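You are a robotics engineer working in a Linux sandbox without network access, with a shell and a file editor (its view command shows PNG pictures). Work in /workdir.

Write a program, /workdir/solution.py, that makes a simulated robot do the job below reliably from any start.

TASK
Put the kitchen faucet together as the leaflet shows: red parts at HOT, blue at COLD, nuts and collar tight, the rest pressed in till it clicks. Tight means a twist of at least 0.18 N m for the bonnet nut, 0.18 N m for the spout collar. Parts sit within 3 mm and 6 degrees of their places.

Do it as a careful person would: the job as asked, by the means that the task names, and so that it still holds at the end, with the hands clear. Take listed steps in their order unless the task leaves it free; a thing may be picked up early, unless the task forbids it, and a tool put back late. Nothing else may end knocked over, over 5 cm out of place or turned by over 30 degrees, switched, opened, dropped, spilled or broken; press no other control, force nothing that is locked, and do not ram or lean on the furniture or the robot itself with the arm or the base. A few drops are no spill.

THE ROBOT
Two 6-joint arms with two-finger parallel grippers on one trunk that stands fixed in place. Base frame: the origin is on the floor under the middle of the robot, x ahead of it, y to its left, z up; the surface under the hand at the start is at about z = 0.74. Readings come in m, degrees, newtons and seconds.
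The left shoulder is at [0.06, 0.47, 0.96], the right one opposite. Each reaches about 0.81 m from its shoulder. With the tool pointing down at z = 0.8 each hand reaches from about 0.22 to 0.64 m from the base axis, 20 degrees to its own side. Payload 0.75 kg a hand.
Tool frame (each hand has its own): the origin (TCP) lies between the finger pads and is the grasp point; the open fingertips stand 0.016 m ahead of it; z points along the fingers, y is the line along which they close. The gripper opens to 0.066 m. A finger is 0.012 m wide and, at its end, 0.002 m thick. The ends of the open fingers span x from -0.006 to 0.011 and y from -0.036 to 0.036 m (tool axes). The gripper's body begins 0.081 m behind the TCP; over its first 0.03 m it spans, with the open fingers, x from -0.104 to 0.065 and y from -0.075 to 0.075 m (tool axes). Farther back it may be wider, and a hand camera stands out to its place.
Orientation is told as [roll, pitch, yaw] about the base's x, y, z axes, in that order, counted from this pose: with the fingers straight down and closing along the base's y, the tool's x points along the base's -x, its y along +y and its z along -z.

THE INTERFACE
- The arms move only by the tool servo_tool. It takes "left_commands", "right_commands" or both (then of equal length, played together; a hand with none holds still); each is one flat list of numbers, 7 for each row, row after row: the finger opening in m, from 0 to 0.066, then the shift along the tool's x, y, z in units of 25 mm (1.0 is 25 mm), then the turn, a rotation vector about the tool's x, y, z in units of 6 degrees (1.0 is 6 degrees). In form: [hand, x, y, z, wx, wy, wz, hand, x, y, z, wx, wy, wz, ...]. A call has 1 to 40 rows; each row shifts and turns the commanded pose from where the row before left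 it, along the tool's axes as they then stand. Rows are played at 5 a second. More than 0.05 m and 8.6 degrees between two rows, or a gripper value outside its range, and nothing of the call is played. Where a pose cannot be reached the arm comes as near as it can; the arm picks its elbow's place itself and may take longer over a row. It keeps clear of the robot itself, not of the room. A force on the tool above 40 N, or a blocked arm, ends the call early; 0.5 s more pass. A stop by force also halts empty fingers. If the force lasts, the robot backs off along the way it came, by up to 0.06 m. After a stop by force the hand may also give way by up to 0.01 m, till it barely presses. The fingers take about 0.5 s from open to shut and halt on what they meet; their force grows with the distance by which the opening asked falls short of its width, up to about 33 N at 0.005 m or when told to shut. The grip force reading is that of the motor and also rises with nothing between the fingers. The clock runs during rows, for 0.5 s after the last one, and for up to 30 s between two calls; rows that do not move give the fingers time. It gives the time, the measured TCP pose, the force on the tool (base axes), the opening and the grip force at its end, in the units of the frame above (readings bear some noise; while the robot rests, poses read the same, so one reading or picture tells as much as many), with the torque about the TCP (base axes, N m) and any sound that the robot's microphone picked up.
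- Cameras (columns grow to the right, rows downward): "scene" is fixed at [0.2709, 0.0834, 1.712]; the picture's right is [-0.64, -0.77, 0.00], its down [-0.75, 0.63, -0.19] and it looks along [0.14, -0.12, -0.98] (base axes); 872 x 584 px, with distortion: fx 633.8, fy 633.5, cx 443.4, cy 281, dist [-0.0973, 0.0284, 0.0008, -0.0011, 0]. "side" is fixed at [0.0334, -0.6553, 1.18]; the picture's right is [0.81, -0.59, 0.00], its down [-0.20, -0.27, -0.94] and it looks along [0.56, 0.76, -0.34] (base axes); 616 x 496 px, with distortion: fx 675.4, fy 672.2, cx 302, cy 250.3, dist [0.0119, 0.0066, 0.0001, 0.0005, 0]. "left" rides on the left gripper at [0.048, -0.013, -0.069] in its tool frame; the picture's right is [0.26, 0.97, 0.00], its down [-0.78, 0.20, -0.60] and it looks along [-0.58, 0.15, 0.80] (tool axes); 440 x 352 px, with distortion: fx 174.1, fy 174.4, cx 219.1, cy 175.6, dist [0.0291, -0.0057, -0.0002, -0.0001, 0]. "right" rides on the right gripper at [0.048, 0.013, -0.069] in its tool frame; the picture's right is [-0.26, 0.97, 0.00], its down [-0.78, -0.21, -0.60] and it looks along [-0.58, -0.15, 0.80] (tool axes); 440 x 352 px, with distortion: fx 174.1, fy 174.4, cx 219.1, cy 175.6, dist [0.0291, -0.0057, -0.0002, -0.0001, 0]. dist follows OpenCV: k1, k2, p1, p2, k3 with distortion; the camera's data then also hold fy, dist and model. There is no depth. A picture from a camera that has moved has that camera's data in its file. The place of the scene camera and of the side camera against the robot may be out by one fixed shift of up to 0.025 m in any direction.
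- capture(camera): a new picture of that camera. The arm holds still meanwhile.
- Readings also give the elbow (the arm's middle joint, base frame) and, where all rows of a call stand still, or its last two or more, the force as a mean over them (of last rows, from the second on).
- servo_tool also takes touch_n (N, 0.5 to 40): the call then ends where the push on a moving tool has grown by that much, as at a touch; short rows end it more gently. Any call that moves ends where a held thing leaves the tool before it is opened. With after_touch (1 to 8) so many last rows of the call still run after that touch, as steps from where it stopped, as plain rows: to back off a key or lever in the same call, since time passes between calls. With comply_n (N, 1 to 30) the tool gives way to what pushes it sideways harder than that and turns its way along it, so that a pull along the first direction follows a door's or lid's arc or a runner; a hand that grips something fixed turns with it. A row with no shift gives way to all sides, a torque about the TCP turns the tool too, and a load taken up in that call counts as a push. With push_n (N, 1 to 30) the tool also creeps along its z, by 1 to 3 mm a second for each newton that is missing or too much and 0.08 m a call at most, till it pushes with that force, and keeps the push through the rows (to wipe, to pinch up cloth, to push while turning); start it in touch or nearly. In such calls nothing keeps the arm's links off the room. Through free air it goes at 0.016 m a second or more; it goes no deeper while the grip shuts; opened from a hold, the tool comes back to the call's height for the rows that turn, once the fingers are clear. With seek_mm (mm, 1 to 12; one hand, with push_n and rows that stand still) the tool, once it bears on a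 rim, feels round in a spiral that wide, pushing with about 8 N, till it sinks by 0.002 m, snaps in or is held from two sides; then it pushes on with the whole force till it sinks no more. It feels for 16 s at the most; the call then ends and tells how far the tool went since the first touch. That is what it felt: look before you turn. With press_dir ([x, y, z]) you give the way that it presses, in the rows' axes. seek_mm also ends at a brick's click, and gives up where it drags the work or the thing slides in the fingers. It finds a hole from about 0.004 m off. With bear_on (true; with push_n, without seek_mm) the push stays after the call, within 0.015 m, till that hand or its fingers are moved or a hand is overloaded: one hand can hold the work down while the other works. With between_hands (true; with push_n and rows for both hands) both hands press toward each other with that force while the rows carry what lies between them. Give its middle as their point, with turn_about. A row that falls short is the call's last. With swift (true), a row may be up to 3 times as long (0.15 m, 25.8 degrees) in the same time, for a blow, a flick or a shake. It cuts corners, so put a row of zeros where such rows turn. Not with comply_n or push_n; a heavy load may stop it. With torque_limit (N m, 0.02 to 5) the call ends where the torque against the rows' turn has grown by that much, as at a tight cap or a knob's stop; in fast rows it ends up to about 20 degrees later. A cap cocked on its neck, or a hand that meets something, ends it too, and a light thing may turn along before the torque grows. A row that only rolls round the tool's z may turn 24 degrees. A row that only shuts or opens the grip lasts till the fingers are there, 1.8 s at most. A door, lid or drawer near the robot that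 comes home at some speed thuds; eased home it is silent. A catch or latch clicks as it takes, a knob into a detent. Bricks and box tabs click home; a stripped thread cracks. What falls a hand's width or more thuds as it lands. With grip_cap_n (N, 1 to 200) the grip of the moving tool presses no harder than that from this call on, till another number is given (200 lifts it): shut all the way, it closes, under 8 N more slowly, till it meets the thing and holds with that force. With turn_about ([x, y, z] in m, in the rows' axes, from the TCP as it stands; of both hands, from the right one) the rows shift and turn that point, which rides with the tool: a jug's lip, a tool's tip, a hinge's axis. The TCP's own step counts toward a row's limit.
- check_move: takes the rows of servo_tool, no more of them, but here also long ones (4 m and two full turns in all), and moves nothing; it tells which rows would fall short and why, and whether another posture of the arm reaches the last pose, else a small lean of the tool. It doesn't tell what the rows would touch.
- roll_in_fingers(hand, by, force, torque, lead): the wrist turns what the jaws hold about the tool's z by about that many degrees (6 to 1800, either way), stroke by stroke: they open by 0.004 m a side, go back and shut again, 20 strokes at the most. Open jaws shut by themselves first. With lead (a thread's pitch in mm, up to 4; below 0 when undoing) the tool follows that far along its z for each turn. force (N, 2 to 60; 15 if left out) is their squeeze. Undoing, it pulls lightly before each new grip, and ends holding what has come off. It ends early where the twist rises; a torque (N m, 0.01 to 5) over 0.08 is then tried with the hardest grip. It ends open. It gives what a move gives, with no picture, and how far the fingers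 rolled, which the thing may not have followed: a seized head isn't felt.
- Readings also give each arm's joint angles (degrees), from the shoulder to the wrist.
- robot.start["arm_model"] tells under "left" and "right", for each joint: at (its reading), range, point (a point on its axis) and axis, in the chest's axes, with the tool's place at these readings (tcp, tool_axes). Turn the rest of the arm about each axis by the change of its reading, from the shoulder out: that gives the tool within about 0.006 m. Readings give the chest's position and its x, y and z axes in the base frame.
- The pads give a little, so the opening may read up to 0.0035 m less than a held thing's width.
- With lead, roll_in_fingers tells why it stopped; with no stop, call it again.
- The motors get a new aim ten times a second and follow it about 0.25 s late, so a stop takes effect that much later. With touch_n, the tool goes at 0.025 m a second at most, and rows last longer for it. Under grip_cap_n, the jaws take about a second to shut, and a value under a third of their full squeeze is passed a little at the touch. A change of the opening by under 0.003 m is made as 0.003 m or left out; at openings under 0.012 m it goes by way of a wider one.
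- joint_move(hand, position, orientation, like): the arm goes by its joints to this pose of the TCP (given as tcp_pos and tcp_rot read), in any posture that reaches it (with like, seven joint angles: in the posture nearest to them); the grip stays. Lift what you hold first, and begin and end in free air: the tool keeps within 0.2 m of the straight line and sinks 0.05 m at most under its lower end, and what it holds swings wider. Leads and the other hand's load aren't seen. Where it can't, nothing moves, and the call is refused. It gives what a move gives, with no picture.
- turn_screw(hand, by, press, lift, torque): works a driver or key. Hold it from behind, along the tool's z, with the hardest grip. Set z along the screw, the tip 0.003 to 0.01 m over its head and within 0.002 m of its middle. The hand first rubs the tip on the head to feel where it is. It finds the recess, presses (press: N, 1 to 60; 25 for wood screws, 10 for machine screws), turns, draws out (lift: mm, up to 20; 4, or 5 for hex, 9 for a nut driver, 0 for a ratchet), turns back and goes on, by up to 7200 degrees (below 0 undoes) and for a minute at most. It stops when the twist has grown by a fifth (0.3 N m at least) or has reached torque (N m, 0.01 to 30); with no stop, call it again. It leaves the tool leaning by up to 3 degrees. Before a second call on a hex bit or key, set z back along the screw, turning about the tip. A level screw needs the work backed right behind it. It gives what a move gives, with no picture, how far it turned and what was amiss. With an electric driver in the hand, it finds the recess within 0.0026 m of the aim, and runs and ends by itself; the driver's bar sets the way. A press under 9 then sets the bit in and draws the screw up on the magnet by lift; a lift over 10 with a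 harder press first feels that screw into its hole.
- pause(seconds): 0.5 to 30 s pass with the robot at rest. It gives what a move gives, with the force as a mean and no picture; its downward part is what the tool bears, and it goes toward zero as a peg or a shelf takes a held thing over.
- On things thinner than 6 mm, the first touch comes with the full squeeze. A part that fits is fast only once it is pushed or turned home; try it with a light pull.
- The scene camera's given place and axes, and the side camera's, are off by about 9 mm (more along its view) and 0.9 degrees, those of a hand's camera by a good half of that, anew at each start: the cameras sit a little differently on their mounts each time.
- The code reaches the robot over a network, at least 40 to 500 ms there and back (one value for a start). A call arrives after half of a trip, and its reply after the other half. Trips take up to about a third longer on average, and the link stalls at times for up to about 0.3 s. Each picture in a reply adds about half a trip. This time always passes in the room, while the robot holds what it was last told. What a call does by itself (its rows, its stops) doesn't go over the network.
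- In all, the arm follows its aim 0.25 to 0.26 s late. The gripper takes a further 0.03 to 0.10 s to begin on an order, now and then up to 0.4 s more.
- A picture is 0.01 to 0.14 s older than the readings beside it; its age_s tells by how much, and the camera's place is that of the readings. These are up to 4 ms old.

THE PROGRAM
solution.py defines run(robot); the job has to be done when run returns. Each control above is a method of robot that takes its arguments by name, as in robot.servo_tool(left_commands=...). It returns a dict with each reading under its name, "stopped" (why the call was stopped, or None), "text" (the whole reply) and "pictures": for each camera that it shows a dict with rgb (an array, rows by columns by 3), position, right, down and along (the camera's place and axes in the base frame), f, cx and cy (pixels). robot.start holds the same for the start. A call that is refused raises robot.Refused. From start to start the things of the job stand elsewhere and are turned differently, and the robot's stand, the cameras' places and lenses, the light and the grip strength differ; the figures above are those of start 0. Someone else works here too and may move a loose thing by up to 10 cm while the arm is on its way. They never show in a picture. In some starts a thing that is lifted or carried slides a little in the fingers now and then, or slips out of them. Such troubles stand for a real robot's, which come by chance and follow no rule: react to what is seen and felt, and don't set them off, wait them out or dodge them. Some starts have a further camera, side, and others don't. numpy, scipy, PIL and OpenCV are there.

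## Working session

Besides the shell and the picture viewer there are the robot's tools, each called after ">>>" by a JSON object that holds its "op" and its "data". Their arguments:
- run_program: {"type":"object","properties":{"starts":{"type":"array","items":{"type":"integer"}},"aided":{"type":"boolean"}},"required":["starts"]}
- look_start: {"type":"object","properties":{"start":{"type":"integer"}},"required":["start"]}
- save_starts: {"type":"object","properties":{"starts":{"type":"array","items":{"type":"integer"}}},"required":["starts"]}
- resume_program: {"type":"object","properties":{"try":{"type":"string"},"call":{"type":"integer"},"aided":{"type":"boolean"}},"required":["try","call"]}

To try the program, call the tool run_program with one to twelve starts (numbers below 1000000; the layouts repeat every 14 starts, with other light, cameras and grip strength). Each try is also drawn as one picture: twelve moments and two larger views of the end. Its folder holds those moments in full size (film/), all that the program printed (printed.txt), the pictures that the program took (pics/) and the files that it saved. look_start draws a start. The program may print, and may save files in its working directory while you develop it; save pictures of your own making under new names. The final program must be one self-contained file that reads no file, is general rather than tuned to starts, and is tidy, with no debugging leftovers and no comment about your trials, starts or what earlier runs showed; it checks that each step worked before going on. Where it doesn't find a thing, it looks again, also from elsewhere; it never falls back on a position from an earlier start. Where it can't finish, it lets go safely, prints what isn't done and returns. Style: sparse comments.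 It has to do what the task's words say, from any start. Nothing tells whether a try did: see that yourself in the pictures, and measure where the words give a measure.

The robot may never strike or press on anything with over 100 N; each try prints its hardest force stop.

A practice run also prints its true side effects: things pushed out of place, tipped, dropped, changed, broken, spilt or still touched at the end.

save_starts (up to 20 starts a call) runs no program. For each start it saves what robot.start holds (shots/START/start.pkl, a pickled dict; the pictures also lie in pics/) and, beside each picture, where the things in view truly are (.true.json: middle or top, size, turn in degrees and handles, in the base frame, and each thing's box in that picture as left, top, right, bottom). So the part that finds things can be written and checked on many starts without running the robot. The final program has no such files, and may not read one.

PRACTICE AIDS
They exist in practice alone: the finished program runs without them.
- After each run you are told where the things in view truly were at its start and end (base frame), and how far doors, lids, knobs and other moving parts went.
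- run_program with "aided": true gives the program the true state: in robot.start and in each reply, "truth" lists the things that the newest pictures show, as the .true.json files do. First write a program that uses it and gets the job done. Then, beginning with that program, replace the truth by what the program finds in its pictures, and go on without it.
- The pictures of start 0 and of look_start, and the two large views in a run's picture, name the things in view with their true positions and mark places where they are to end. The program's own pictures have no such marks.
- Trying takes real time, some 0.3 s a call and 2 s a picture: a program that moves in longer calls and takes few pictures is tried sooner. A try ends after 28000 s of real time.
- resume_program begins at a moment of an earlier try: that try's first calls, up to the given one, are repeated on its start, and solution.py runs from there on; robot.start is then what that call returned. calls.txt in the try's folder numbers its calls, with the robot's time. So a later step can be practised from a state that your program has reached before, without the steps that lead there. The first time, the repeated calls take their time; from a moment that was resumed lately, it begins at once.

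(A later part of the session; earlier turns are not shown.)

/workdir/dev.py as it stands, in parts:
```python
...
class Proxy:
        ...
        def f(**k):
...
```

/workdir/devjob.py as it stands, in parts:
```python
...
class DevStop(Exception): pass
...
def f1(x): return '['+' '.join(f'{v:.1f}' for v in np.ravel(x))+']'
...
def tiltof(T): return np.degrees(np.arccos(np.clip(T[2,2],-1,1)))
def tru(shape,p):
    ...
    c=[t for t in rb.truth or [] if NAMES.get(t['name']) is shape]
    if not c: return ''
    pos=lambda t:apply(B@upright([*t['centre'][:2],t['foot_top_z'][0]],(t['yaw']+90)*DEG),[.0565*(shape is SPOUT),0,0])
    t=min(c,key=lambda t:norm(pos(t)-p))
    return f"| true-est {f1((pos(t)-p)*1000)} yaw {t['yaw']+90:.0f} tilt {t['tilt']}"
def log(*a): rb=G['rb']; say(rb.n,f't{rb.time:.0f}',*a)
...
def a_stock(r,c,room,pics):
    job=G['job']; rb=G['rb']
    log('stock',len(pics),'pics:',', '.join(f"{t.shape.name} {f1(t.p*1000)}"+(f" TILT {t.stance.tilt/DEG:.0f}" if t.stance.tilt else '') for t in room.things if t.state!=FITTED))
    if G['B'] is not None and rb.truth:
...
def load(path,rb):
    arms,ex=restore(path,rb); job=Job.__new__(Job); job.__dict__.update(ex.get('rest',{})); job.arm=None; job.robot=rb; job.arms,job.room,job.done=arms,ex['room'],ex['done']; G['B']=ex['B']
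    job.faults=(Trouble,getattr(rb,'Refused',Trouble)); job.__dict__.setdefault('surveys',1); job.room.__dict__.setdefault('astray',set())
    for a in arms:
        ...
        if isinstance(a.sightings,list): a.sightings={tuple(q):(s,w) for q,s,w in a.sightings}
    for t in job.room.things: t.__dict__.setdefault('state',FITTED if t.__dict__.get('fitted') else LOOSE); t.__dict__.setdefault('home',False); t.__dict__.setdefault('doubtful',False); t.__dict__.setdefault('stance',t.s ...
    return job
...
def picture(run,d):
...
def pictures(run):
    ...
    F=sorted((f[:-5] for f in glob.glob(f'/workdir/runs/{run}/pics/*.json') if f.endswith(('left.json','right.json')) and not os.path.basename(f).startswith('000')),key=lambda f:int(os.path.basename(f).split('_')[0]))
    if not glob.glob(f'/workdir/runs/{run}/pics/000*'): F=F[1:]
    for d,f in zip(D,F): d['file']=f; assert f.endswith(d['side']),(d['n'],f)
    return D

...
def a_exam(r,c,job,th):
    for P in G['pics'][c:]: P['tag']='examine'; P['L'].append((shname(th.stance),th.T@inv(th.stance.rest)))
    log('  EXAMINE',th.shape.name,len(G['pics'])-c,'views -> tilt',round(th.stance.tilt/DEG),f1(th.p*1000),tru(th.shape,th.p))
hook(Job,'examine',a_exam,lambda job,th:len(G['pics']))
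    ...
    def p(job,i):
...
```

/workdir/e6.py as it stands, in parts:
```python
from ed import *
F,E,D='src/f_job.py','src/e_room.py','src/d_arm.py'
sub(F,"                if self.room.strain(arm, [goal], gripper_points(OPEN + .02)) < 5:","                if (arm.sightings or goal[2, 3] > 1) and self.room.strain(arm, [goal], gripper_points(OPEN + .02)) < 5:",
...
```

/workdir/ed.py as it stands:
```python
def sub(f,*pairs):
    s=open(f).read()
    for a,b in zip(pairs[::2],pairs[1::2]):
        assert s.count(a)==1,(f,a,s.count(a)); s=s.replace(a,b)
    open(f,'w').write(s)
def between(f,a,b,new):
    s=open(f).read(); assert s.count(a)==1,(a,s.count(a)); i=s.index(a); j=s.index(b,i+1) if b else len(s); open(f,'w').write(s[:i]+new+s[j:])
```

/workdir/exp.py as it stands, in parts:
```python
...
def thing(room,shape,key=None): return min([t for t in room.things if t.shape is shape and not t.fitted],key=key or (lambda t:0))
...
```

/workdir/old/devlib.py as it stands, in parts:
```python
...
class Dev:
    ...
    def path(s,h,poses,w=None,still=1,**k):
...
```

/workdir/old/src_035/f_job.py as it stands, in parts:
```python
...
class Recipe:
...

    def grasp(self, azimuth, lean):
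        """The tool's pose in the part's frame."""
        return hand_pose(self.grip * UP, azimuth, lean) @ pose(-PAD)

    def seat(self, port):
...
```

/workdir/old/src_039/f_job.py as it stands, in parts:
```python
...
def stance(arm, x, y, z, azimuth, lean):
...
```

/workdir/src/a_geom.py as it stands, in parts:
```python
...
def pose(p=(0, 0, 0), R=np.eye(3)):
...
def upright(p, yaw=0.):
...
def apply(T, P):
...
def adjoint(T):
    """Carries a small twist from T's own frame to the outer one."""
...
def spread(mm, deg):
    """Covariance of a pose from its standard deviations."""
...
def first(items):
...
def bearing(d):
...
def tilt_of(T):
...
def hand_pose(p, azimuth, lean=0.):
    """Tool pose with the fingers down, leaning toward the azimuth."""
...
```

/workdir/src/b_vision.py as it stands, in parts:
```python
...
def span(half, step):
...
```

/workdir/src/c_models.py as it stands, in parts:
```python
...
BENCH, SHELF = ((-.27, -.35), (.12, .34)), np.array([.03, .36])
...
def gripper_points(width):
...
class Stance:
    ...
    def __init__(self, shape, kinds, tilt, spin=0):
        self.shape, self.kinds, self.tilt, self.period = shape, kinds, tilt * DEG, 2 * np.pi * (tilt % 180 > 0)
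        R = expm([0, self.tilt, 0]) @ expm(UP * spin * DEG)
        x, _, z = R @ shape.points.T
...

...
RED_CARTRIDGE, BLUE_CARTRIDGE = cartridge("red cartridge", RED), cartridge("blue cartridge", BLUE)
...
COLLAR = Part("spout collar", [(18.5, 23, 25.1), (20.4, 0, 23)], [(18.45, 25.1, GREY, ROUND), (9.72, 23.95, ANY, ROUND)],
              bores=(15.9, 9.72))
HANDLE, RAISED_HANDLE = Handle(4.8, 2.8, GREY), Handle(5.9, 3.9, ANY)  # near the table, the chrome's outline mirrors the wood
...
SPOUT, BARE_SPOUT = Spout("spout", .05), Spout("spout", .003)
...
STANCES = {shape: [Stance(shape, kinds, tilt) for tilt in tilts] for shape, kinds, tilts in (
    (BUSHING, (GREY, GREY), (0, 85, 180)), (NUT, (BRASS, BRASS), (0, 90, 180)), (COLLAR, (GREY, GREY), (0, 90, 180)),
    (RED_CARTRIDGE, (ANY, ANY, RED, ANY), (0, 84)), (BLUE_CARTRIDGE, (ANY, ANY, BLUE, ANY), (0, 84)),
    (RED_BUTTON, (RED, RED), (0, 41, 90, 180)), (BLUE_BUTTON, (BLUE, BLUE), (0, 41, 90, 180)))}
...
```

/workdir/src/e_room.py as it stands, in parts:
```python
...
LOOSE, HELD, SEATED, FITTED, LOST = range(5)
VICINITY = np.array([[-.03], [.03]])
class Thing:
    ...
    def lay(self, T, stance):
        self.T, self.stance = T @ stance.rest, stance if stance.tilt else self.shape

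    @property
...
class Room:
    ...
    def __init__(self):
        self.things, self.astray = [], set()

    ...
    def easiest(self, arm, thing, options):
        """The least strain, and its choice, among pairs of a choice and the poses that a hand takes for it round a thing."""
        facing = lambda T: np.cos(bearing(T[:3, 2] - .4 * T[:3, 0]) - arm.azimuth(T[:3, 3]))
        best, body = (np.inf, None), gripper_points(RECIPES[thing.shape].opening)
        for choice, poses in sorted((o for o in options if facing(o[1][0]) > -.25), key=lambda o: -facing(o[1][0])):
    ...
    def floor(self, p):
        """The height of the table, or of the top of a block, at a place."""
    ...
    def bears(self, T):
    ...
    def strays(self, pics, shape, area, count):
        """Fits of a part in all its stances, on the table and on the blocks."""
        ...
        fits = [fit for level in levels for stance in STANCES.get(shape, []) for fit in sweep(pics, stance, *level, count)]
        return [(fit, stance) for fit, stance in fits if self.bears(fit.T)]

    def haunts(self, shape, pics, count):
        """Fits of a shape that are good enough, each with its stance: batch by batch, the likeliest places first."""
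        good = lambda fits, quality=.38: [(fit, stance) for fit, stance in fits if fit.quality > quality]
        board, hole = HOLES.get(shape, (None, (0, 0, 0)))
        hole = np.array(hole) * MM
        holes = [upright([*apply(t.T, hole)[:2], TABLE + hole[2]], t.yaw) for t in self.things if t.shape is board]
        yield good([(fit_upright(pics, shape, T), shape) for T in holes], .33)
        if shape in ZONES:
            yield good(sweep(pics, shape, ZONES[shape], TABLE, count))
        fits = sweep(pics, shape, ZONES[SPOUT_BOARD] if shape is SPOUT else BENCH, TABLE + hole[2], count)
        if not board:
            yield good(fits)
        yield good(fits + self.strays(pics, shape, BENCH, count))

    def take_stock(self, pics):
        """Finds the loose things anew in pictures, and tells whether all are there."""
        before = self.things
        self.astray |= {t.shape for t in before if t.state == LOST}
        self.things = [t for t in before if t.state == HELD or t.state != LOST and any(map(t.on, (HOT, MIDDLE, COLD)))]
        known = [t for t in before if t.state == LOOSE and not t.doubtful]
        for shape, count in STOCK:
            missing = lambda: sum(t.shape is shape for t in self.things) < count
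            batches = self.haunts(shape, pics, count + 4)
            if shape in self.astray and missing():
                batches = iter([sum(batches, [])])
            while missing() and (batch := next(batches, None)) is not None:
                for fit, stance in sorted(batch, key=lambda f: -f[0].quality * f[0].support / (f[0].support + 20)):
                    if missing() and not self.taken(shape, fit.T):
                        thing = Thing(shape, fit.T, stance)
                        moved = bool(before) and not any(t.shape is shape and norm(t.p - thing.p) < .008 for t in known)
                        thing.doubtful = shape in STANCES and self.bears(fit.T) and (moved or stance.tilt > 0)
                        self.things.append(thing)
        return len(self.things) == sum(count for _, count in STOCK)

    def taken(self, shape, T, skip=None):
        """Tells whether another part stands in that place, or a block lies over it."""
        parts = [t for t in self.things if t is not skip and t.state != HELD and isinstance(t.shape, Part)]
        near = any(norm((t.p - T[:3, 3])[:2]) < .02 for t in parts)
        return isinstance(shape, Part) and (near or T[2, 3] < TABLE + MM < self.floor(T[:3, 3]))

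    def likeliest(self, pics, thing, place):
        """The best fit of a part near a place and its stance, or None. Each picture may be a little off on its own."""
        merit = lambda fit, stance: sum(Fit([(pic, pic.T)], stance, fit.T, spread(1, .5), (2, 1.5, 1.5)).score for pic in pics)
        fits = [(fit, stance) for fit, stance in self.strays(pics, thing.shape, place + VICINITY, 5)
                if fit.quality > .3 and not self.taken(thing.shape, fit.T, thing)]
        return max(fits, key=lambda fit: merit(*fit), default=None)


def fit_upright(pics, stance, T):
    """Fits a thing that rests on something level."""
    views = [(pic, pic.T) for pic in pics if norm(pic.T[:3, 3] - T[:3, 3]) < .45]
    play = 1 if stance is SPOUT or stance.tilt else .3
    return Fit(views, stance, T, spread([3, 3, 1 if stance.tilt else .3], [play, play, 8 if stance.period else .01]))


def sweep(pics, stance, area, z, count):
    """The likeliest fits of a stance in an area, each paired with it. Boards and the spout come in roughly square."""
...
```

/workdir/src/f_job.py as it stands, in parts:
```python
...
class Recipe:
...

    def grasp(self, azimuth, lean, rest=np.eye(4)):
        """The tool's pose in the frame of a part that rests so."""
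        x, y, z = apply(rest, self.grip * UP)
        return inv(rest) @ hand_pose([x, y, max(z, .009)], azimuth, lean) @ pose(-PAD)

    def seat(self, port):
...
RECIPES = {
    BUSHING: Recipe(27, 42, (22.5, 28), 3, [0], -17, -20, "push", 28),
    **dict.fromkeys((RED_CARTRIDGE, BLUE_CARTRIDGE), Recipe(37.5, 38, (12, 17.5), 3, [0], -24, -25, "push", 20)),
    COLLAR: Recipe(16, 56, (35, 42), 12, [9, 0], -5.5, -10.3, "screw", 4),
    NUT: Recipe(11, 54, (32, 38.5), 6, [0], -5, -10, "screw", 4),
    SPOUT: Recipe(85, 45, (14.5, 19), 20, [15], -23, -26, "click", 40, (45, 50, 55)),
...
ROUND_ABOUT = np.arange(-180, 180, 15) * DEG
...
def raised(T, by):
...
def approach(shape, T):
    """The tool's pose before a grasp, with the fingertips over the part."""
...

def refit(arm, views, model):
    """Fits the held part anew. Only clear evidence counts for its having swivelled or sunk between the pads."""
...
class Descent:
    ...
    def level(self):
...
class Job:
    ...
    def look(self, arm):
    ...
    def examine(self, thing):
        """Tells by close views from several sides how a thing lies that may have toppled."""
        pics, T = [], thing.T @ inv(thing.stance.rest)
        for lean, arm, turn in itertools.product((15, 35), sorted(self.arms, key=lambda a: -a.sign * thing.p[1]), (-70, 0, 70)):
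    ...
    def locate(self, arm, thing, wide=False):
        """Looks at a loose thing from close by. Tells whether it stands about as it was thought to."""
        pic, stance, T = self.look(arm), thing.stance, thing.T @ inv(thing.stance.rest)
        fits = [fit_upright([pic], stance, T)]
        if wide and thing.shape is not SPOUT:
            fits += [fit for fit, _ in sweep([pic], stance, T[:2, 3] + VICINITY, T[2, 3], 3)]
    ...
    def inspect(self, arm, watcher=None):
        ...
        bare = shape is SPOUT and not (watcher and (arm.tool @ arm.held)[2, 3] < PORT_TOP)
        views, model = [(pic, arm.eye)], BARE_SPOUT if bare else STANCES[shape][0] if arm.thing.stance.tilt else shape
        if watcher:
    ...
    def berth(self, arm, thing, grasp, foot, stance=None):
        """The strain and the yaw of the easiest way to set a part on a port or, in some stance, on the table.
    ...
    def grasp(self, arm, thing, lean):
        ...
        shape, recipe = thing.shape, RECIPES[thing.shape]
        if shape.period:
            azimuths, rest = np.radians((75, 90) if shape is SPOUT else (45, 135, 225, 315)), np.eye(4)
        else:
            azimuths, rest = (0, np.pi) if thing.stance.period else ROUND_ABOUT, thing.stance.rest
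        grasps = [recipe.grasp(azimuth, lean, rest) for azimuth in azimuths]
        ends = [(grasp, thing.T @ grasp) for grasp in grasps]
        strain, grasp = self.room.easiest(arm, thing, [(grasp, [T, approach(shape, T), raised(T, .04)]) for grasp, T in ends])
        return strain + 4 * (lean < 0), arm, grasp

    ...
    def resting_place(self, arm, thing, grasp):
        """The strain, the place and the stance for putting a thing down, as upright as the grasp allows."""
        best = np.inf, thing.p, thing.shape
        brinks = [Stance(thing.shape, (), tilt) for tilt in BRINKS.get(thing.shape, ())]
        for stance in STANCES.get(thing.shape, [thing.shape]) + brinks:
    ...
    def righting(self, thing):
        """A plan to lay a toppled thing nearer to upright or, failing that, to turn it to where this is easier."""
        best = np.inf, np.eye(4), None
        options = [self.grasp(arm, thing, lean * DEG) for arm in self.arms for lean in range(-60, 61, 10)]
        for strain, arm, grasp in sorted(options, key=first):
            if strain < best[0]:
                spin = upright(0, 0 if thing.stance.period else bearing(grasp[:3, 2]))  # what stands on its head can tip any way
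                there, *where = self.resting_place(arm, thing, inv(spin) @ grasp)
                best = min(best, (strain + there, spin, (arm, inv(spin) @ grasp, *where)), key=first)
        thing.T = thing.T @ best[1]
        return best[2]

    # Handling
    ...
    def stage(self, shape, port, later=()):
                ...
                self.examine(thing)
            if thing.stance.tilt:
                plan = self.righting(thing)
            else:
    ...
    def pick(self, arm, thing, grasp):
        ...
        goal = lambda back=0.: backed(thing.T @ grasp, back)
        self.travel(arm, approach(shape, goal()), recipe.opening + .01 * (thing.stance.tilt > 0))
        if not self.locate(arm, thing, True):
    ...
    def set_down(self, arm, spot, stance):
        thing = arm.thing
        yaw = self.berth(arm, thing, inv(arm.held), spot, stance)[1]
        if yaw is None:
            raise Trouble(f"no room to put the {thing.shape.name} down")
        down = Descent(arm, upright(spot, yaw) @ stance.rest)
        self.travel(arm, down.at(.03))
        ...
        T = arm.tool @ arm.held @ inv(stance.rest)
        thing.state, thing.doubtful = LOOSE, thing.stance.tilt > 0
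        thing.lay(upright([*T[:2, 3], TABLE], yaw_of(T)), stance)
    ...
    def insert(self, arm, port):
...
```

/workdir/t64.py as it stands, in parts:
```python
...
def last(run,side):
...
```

View /workdir/v/a.png

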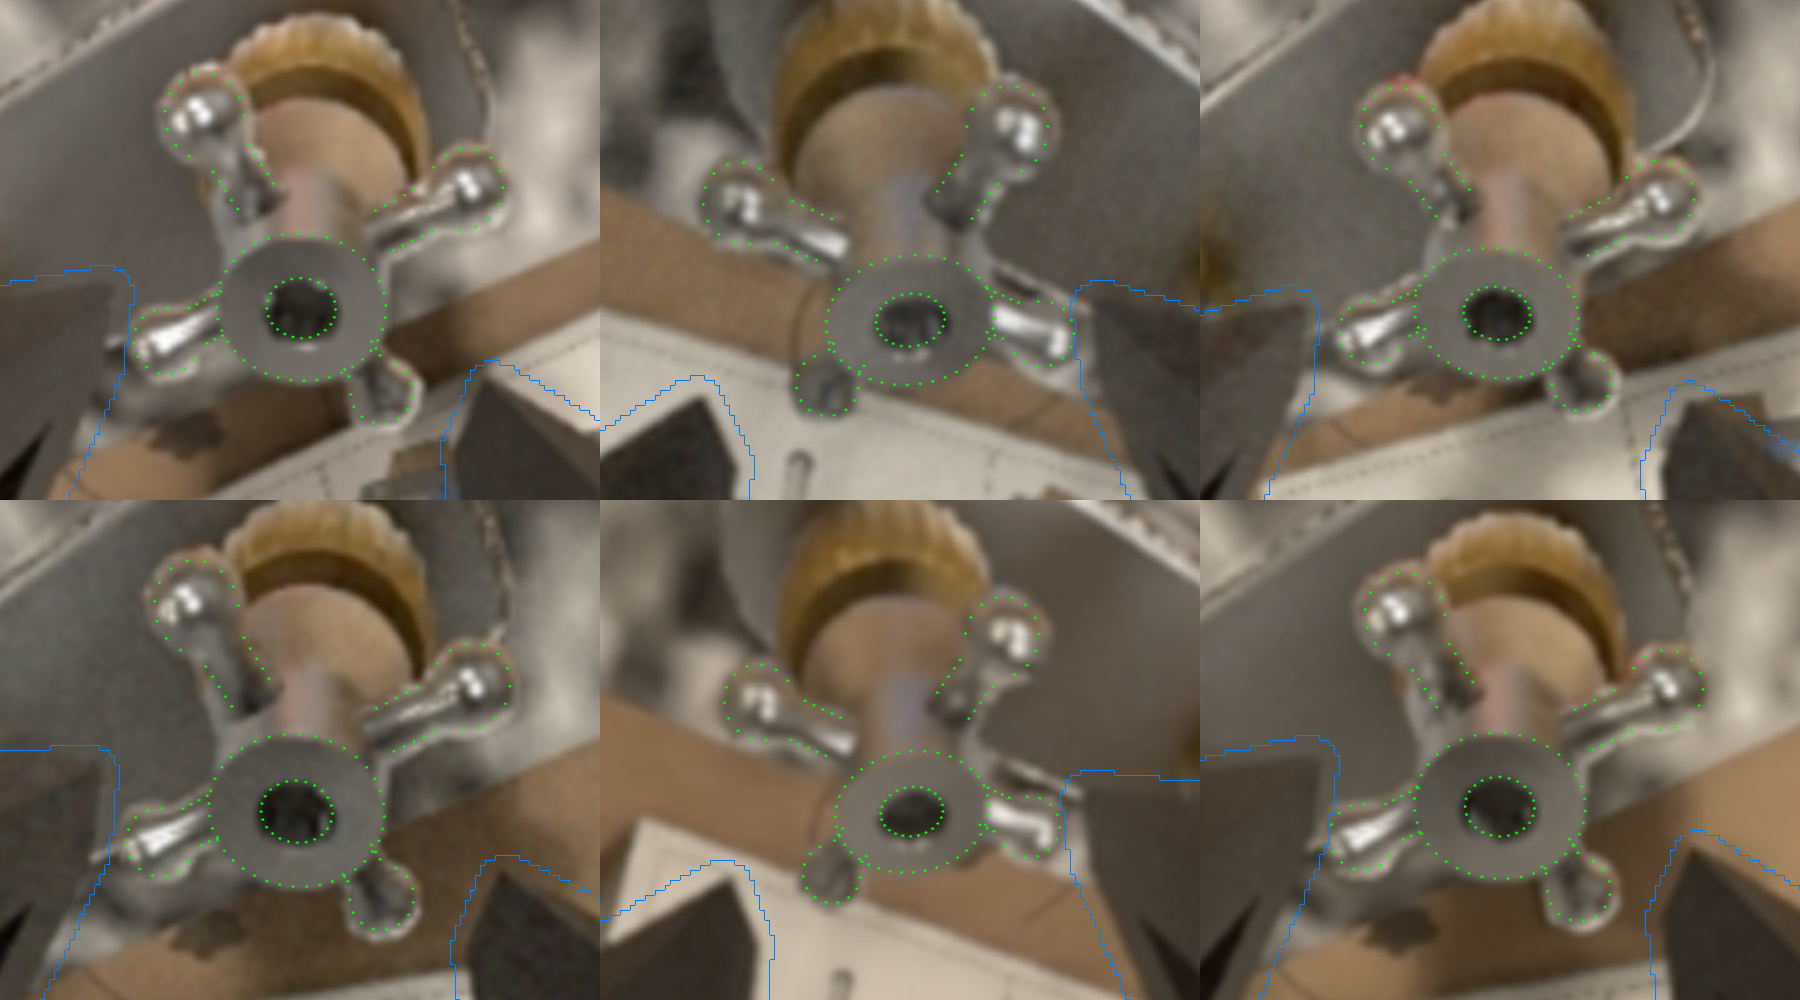

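```bash
cd /workdir && ls runs/048_start206/pics | grep png | sort -n | head -5; python - <<'EOF'
from ed import *
sub('/workdir/devjob.py',"    if not glob.glob(f'/workdir/runs/{run}/pics/000*'): F=F[1:]\n","    if not glob.glob(f'/workdir/runs/{run}/pics/000*'): F=next(F[k:] for k in (0,1,2) if all(f.endswith(d['side']) for d,f in zip(D,F[k:])))\n")
EOF
rm -f v/a.png; python t107.py
```

```text
120_left.png
123_left.png
125_left.png
127_left.png
130_left.png
```

View /workdir/v/a.png

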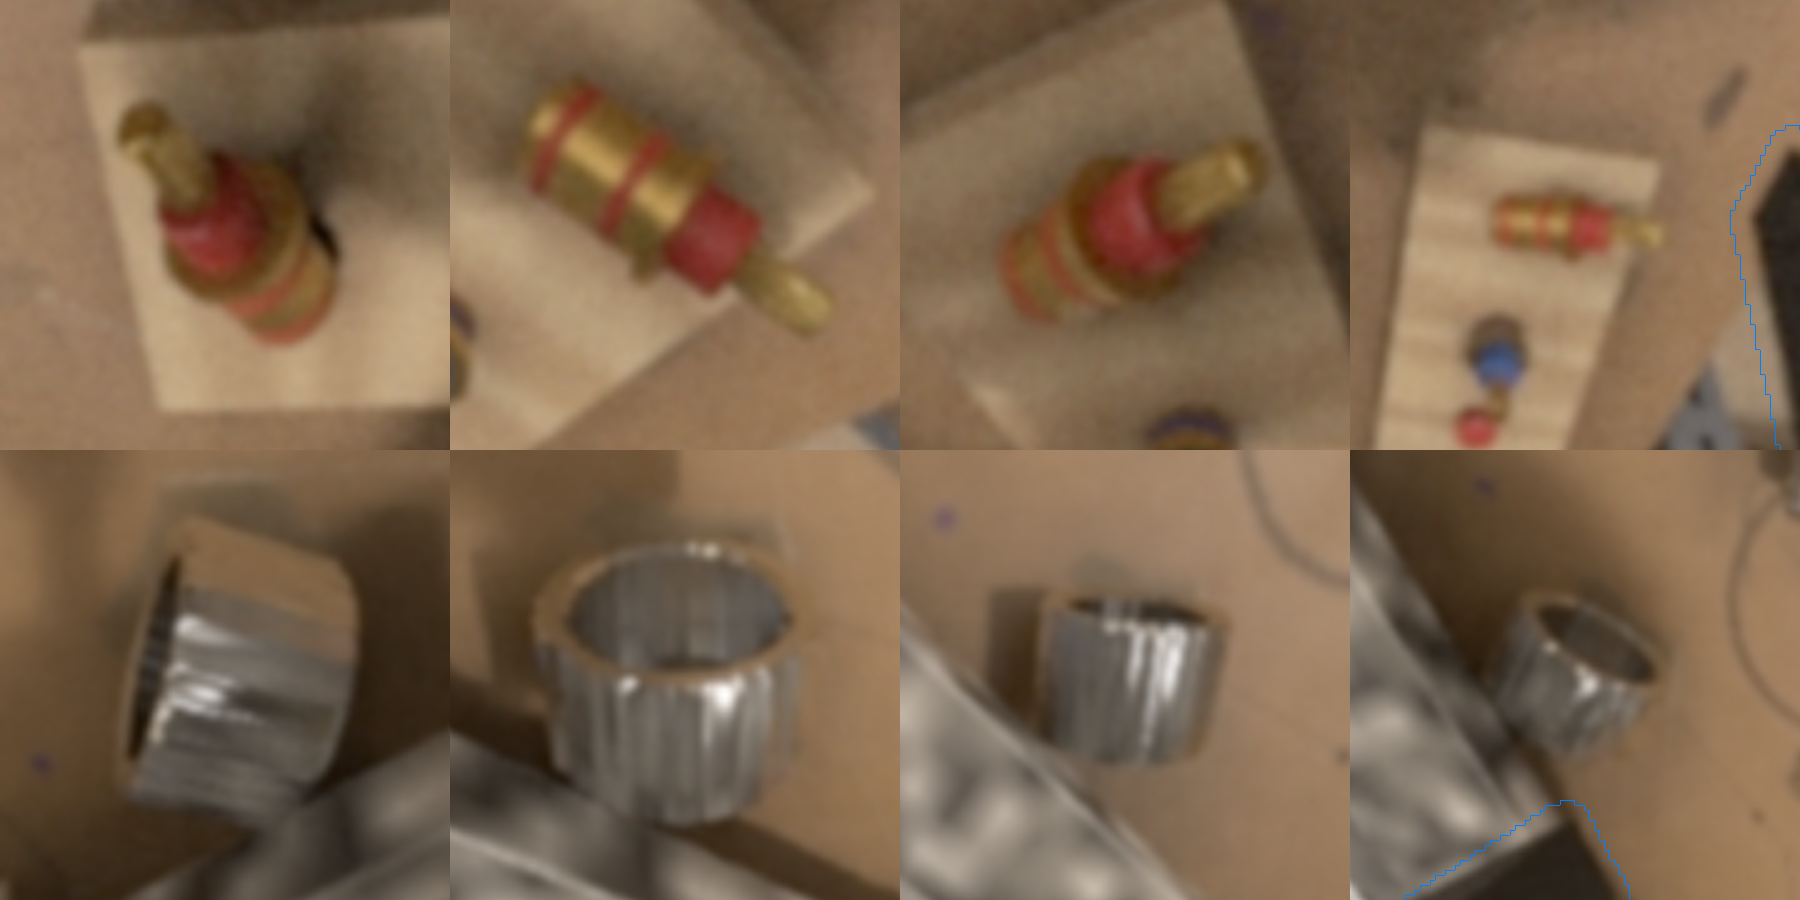

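```bash
cd /workdir && cat > /tmp/e.py <<'EOF'
import sys; sys.path.insert(0,'/workdir')
from ed import *
sub('src/e_room.py',
'''        self.T, self.stance = T @ stance.rest, stance if stance.tilt else self.shape
''','''        self.T = T @ stance.rest
        self.toppled = self.shape in STANCES and tilt_of(self.T) > 6 * DEG
        self.stance = stance if self.toppled else self.shape

    @property
    def place(self):
        return self.T @ inv(self.stance.rest)

    @property
    def opening(self):
        return min(RECIPES[self.shape].opening + .01 * self.toppled, .056)
''',
'''gripper_points(RECIPES[thing.shape].opening)''','''gripper_points(thing.opening)''',
'''        return [(fit, stance) for fit, stance in fits if self.bears(fit.T)]
''','''        return [(loosened(pics, fit, stance), stance) for fit, stance in fits if self.bears(fit.T)]
''',
'''                        moved = bool(before) and not any(t.shape is shape and norm(t.p - thing.p) < .008 for t in known)
                        thing.doubtful = shape in STANCES and self.bears(fit.T) and (moved or stance.tilt > 0)
''','''                        moved = bool(before) and not any(t.shape is shape and norm(t.p - thing.p) < .008 for t in known)
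                        thing.doubtful = thing.toppled or shape in STANCES and moved and self.bears(fit.T)
''',
'''def fit_upright(pics, stance, T):
    """Fits a thing that rests on something level."""
    views = [(pic, pic.T) for pic in pics if norm(pic.T[:3, 3] - T[:3, 3]) < .45]
    play = 1 if stance is SPOUT or stance.tilt else .3
    return Fit(views, stance, T, spread([3, 3, 1 if stance.tilt else .3], [play, play, 8 if stance.period else .01]))
''','''def views_of(pics, T):
    return [(pic, pic.T) for pic in pics if norm(pic.T[:3, 3] - T[:3, 3]) < .45]


def fit_upright(pics, stance, T):
    """Fits a thing that rests on something level."""
    play = 1 if stance is SPOUT or stance.tilt else .3
    cov = spread([3, 3, 1 if stance.tilt else .3], [play, play, 8 if stance.period else .01])
    return Fit(views_of(pics, T), stance, T, cov)


def loosened(pics, fit, stance):
    """Lets a fitted part lean on something, if that matches the pictures clearly better."""
    if fit.quality < .2:
        return fit
    middle = stance.rest @ pose(stance.height / 2 * UP)
    cov = adjoint(middle) @ spread(5, [15, 15, 15 if stance is HANDLE else .01]) @ adjoint(middle).T
    loose = Fit(views_of(pics, fit.T), stance, fit.T, cov, (6, 4, 4, 3, 3, 2, 2, 1.5, 1.5))
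    return loose if loose.score > 1.2 * fit.score else fit
''')
sub('src/c_models.py','''        self.shape, self.kinds, self.tilt, self.period = shape, kinds, tilt * DEG, 2 * np.pi * (tilt % 180 > 0)
''','''        self.shape, self.kinds, self.height = shape, kinds, shape.height
        self.tilt, self.period = tilt * DEG, 2 * np.pi * (tilt % 180 > 0)
''')
sub('src/f_job.py',
'''    def grasp(self, azimuth, lean, rest=np.eye(4)):
        """The tool's pose in the frame of a part that rests so."""
        x, y, z = apply(rest, self.grip * UP)
        return inv(rest) @ hand_pose([x, y, max(z, .009)], azimuth, lean) @ pose(-PAD)
''','''    def grasp(self, azimuth, lean):
        """The tool's pose in the part's frame."""
        return hand_pose(self.grip * UP, azimuth, lean) @ pose(-PAD)
''',
'''def refit(arm''','''def squared(shape, grasp):
    """A grasp with a round part's frame spun so that the fingers point toward its x."""
    return grasp if shape.period else upright(0, -bearing(grasp[:3, 2])) @ grasp


def refit(arm''',
'''pics, T = [], thing.T @ inv(thing.stance.rest)''','''pics, T = [], thing.place''',
'''self.look(arm), thing.stance, thing.T @ inv(thing.stance.rest)''','''self.look(arm), thing.stance, thing.place''',
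'''        if wide and thing.shape is not SPOUT:''','''        if wide and thing.shape is not SPOUT and not thing.toppled:''',
'''STANCES[shape][0] if arm.thing.stance.tilt else shape''','''STANCES[shape][0] if arm.thing.toppled else shape''',
'''        if shape.period:
            azimuths, rest = np.radians((75, 90) if shape is SPOUT else (45, 135, 225, 315)), np.eye(4)
        else:
            azimuths, rest = (0, np.pi) if thing.stance.period else ROUND_ABOUT, thing.stance.rest
        grasps = [recipe.grasp(azimuth, lean, rest) for azimuth in azimuths]
        ends = [(grasp, thing.T @ grasp) for grasp in grasps]
        strain, grasp = self.room.easiest(arm, thing, [(grasp, [T, approach(shape, T), raised(T, .04)]) for grasp, T in ends])
''','''        azimuths = np.radians((75, 90) if shape is SPOUT else (45, 135, 225, 315)) if shape.period else ROUND_ABOUT
        pads = apply(thing.T, recipe.grip * UP)
        lift = max(0, self.room.floor(pads) + .009 - pads[2]) * thing.toppled
        goals = [raised(thing.T @ recipe.grasp(azimuth, lean), lift) for azimuth in azimuths]
        options = [(inv(thing.T) @ T, [T, approach(shape, T), raised(T, .04)]) for T in goals if T[2, 2] < -.4]
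        strain, grasp = self.room.easiest(arm, thing, options)
''',
'''        best = np.inf, thing.p, thing.shape
''','''        best, grasp = (np.inf, thing.p, thing.shape), squared(thing.shape, grasp)
''',
'''        best = np.inf, np.eye(4), None
        options = [self.grasp(arm, thing, lean * DEG) for arm in self.arms for lean in range(-60, 61, 10)]
        for strain, arm, grasp in sorted(options, key=first):
            if strain < best[0]:
                spin = upright(0, 0 if thing.stance.period else bearing(grasp[:3, 2]))  # what stands on its head can tip any way
                there, *where = self.resting_place(arm, thing, inv(spin) @ grasp)
                best = min(best, (strain + there, spin, (arm, inv(spin) @ grasp, *where)), key=first)
        thing.T = thing.T @ best[1]
        return best[2]
''','''        best, leans = (np.inf, None), span(60 if thing.shape is HANDLE else 170, 10) * DEG
        options = [self.grasp(arm, thing, lean) for arm in self.arms for lean in leans]
        for strain, arm, grasp in sorted(options, key=first):
            if strain < best[0]:
                there, *where = self.resting_place(arm, thing, grasp)
                best = min(best, (strain + there, (arm, grasp, *where)), key=first)
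        return best[1]
''',
'''            if thing.stance.tilt:
                plan = self.righting''','''            if thing.toppled:
                plan = self.righting''',
'''approach(shape, goal()), recipe.opening + .01 * (thing.stance.tilt > 0))''','''approach(shape, goal()), thing.opening)''',
'''        thing = arm.thing
        yaw = self.berth(arm, thing, inv(arm.held), spot, stance)[1]
''','''        thing = arm.thing
        if stance.tilt:
            arm.held = arm.gripped = inv(squared(thing.shape, inv(arm.held)))
        yaw = self.berth(arm, thing, inv(arm.held), spot, stance)[1]
''',
'''thing.state, thing.doubtful = LOOSE, thing.stance.tilt > 0''','''thing.state, thing.doubtful = LOOSE, thing.toppled or stance.tilt > 0''')
sub('devjob.py',"""t.__dict__.setdefault('stance',t.shape)""","""t.__dict__.setdefault('stance',t.shape); t.__dict__.setdefault('toppled',False)""",
"""(f" TILT {t.stance.tilt/DEG:.0f}" if t.stance.tilt else '')""","""(f" TILT {tiltof(t.T):.0f}" if t.toppled else '')""",
"""'views -> tilt',round(th.stance.tilt/DEG)""","""'views -> stance',round(th.stance.tilt/DEG),'tilt',round(tiltof(th.T))""",
"""    pos=lambda t:apply(B@upright([*t['centre'][:2],t['foot_top_z'][0]],(t['yaw']+90)*DEG),[.0565*(shape is SPOUT),0,0])
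""","""    pos=lambda t:apply(B@upright([*t['centre'][:2],t['foot_top_z'][0]],(t['yaw']+90)*DEG),[.0565*(shape is SPOUT),0,0])
    if c[0]['tilt']>20 and len(c)==1: return f"| true centre {f1(apply(B,c[0]['centre'])*1000)} tilt {c[0]['tilt']}"
""")
EOF
python /tmp/e.py && grep -n "stance.tilt" src/*.py | cut -c1-170; cat > t108.py <<'EOF'
from devjob import *
import devjob
class RB: n=0; Refused=Trouble
def setup(run,ck):
    job=load(f'runs/{run}/{ck}',RB()); return job,pictures(run)
if __name__=='__main__':
  for run,ck,shape,c in (('048_start206','ck_1.pkl',RED_CARTRIDGE,[-.0894,.2529,.771]),('049_start205','ck_3.pkl',COLLAR,[-.0844,-.0269,.76])):
    job,D=setup(run,ck); room=job.room; room.things=[t for t in room.things if t.shape is not shape]
    tours=[d for d in D if not d['tag']]
    groups=[tours[:16],tours[16:32]]+([[d for d in D if d['tag']=='examine'][:3]] if shape is COLLAR else [tours[64:67]])
    for g in groups:
        pics=[picture(run,d) for d in g]; t0=time.process_time()
        fits=room.strays(pics,shape,BENCH if len(g)>3 else np.array(c[:2])+VICINITY,5)
        fits.sort(key=lambda f:-f[0].quality*f[0].support/(f[0].support+20)); print(run,len(g),f'{time.process_time()-t0:.0f}s')
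        for f,s in fits[:5]:
            T=f.T@s.rest; print(f'   q {f.quality:.2f} s {f.support:.0f} stance {s.tilt/DEG:.0f} tilt {tiltof(T):.0f} dir {bearing(T[:3,2])/DEG:.0f}',f1((apply(T,shape.height/2*UP)-c)*1000))
EOF
python t108.py
```

```text
src/e_room.py:190:    play = 1 if stance is SPOUT or stance.tilt else .3
src/e_room.py:191:    cov = spread([3, 3, 1 if stance.tilt else .3], [play, play, 8 if stance.period else .01])
src/e_room.py:207:    step = 6 * DEG if stance.period > np.pi and not stance.tilt else 15 * DEG
src/f_job.py:325:        if stance and stance.tilt:
src/f_job.py:378:            for spot in self.room.clearings(thing, arm.sign * .1)[:4] if 20 * stance.tilt < best[0] else []:
src/f_job.py:379:                idle = stance is thing.stance and stance.tilt and norm((spot - thing.p)[:2]) < .03
src/f_job.py:380:                strain = 20 * (stance.tilt + idle) + self.berth(arm, thing, grasp, spot, stance)[0]
src/f_job.py:477:        if stance.tilt:
src/f_job.py:490:        thing.state, thing.doubtful = LOOSE, thing.toppled or stance.tilt > 0
048_start206 16 96s
   q 0.42 s 961 stance 84 tilt 74 dir 114 [-0.2 -1.2 -0.7]
   q 0.23 s 470 stance 84 tilt 84 dir -89 [-0.9 5.6 1.0]
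   q 0.22 s 697 stance 0 tilt 0 dir -171 [84.3 -353.9 66.8]
   q 0.22 s 483 stance 0 tilt 0 dir -86 [62.5 -8.8 16.4]
   q 0.21 s 627 stance 0 tilt 0 dir 126 [35.1 -165.8 47.8]
048_start206 16 102s
   q 0.44 s 778 stance 84 tilt 73 dir 115 [-0.2 -1.0 -0.2]
   q 0.43 s 757 stance 84 tilt 73 dir 115 [-0.1 -1.0 -0.4]
   q 0.25 s 363 stance 0 tilt 0 dir 39 [64.3 -9.5 16.5]
   q 0.25 s 330 stance 0 tilt 0 dir -80 [10.0 -18.9 16.4]
   q 0.23 s 751 stance 0 tilt 3 dir -162 [43.8 -169.3 46.6]
048_start206 3 2s
   q 0.43 s 412 stance 84 tilt 66 dir 117 [-0.5 0.3 -0.6]
   q 0.19 s 180 stance 84 tilt 84 dir -75 [-5.0 7.8 -0.2]
   q 0.18 s 172 stance 84 tilt 84 dir 90 [-5.3 -4.1 0.6]
   q 0.14 s 138 stance 84 tilt 84 dir -33 [-8.8 3.7 0.9]
   q 0.13 s 134 stance 84 tilt 84 dir -165 [2.3 3.5 0.9]
049_start205 16 75s
   q 0.54 s 910 stance 90 tilt 86 dir 37 [1.0 0.4 0.6]
   q 0.52 s 853 stance 90 tilt 88 dir 38 [0.9 0.3 0.6]
   q 0.45 s 802 stance 90 tilt 92 dir -139 [-0.0 -1.2 -0.2]
   q 0.36 s 822 stance 90 tilt 92 dir -177 [27.8 -65.6 50.3]
   q 0.36 s 629 stance 180 tilt 179 dir -175 [37.7 -66.5 43.0]
049_start205 16 84s
   q 0.54 s 1202 stance 90 tilt 88 dir 36 [0.5 -0.1 1.7]
   q 0.45 s 1010 stance 90 tilt 94 dir -144 [0.2 -2.5 0.1]
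   q 0.43 s 967 stance 90 tilt 89 dir 36 [3.6 -4.4 1.2]
   q 0.34 s 552 stance 90 tilt 91 dir -179 [35.7 -70.3 50.4]
   q 0.32 s 798 stance 0 tilt 11 dir -40 [-1.8 -2.1 -4.6]
049_start205 3 2s
   q 0.53 s 271 stance 90 tilt 87 dir 39 [1.0 0.2 0.0]
   q 0.37 s 198 stance 90 tilt 91 dir -137 [0.3 -0.8 -0.5]
   q 0.30 s 188 stance 90 tilt 91 dir 106 [2.8 -2.8 2.3]
   q 0.30 s 141 stance 180 tilt 175 dir 11 [22.9 -27.0 44.1]
   q 0.29 s 186 stance 0 tilt 9 dir -177 [6.4 1.5 -5.4]
```

```bash
cd /workdir && cat > /tmp/e.py <<'EOF'
import sys; sys.path.insert(0,'/workdir')
from ed import *
between('src/e_room.py','    def haunts(','    def taken(','''    def haunts(self, shape, pics, count):
        """Fits of an upright shape, each with its stance: batch by batch, the likeliest places first."""
        board, hole = HOLES.get(shape, (None, (0, 0, 0)))
        hole = np.array(hole) * MM
        holes = [upright([*apply(t.T, hole)[:2], TABLE + hole[2]], t.yaw) for t in self.things if t.shape is board]
        yield good([(fit_upright(pics, shape, T), shape) for T in holes], .33)
        if shape in ZONES:
            yield good(sweep(pics, shape, ZONES[shape], TABLE, count))
        yield good(sweep(pics, shape, ZONES[SPOUT_BOARD] if shape is SPOUT else BENCH, TABLE + hole[2], count))

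    def candidates(self, shape, pics, count):
        """Fits of a shape, the best of each batch first. What has gone astray may as well lie near where it was last."""
        batches = self.haunts(shape, pics, count)
        if shape in self.astray:
            near = np.clip(self.astray[shape] + 3 * VICINITY, *BENCH)
            batches = [sum(batches, good(self.strays(pics, shape, near, count)))]
        for batch in batches:
            yield from ranked(batch)
        yield from ranked(good(self.strays(pics, shape, BENCH, count), .3))

    def take_stock(self, pics):
        """Finds the loose things anew in pictures, and tells whether all are there."""
        before = self.things
        self.astray.update({t.shape: t.p[:2] for t in before if t.state == LOST})
        self.things = [t for t in before if t.state == HELD or t.state != LOST and any(map(t.on, (HOT, MIDDLE, COLD)))]
        known = [t for t in before if t.state == LOOSE and not t.doubtful]
        for shape, count in STOCK:
            candidates = self.candidates(shape, pics, count + 4)
            while sum(t.shape is shape for t in self.things) < count and (found := next(candidates, None)):
                fit, stance = found
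                if not self.taken(shape, fit.T):
                    thing = Thing(shape, fit.T, stance)
                    new = not any(t.shape is shape and norm(t.p - thing.p) < .008 for t in known)
                    moved = bool(before) and new and shape in STANCES and self.bears(fit.T)
                    thing.doubtful = thing.toppled or moved or new and stance is not shape
                    self.things.append(thing)
        return len(self.things) == sum(count for _, count in STOCK)

''')
sub('src/e_room.py','self.things, self.astray = [], set()','self.things, self.astray = [], {}',
'''        fits = [(fit, stance) for fit, stance in self.strays(pics, thing.shape, place + VICINITY, 5)
                if fit.quality > .3 and not self.taken(thing.shape, fit.T, thing)]
        return max(fits, key=lambda fit: merit(*fit), default=None)
''','''        fits = good(self.strays(pics, thing.shape, place + VICINITY, 5), .3)
        return max((f for f in fits if not self.taken(thing.shape, f[0].T, thing)), key=lambda f: merit(*f), default=None)
''',
'''def views_of(pics, T):''','''def good(fits, quality=.38):
    return [(fit, stance) for fit, stance in fits if fit.quality > quality]


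def ranked(fits):
    return sorted(fits, key=lambda f: -f[0].quality * f[0].support / (f[0].support + 20))


def views_of(pics, T):''')
sub('devjob.py',"job.room.__dict__.setdefault('astray',set())","job.room.__dict__.setdefault('astray',{})")
EOF
python /tmp/e.py; cat > t109.py <<'EOF'
from t108 import *
for run,ck,shape,c in (('048_start206','ck_1.pkl',RED_CARTRIDGE,[-.0894,.2529,.771]),('049_start205','ck_3.pkl',COLLAR,[-.0844,-.0269,.76])):
    job,D=setup(run,ck); room=job.room; th=next(t for t in room.things if t.shape is shape)
    tours=[d for d in D if not d['tag']]; g=[d for d in D if d['tag']=='examine'][:3] if shape is COLLAR else tours[64:67]
    best=room.likeliest([picture(run,d) for d in g],th,np.array(c[:2])); th.lay(best[0].T,best[1]); t0=time.process_time()
    plan=job.righting(th); print(run,f'{time.process_time()-t0:.0f}s')
    if plan:
        arm,grasp,spot,st=plan; T=th.T@grasp
        print(arm.side,'z',T[:3,2],'y',T[:3,1],'part lean',np.degrees(np.arccos(-grasp[2,2])).round(),'to',spot,st.tilt/DEG,'strain',room.strain(arm,[T],gripper_points(th.opening),th))
EOF
python t109.py
```

```text
048_start206 3s
left z [ 0.19 -0.4  -0.89] y [-0.88 -0.47  0.02] part lean 40.0 to [-0.21 -0.1   0.74] 0.0 strain 2.071570172318524
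049_start205 1s
```

```bash
cd /workdir && ls src && wc -l src/*
```

```text
a_geom.py
b_vision.py
c_models.py
d_arm.py
e_room.py
f_job.py
   96 src/a_geom.py
  231 src/b_vision.py
  306 src/c_models.py
  327 src/d_arm.py
  301 src/e_room.py
  663 src/f_job.py
 1924 total
```

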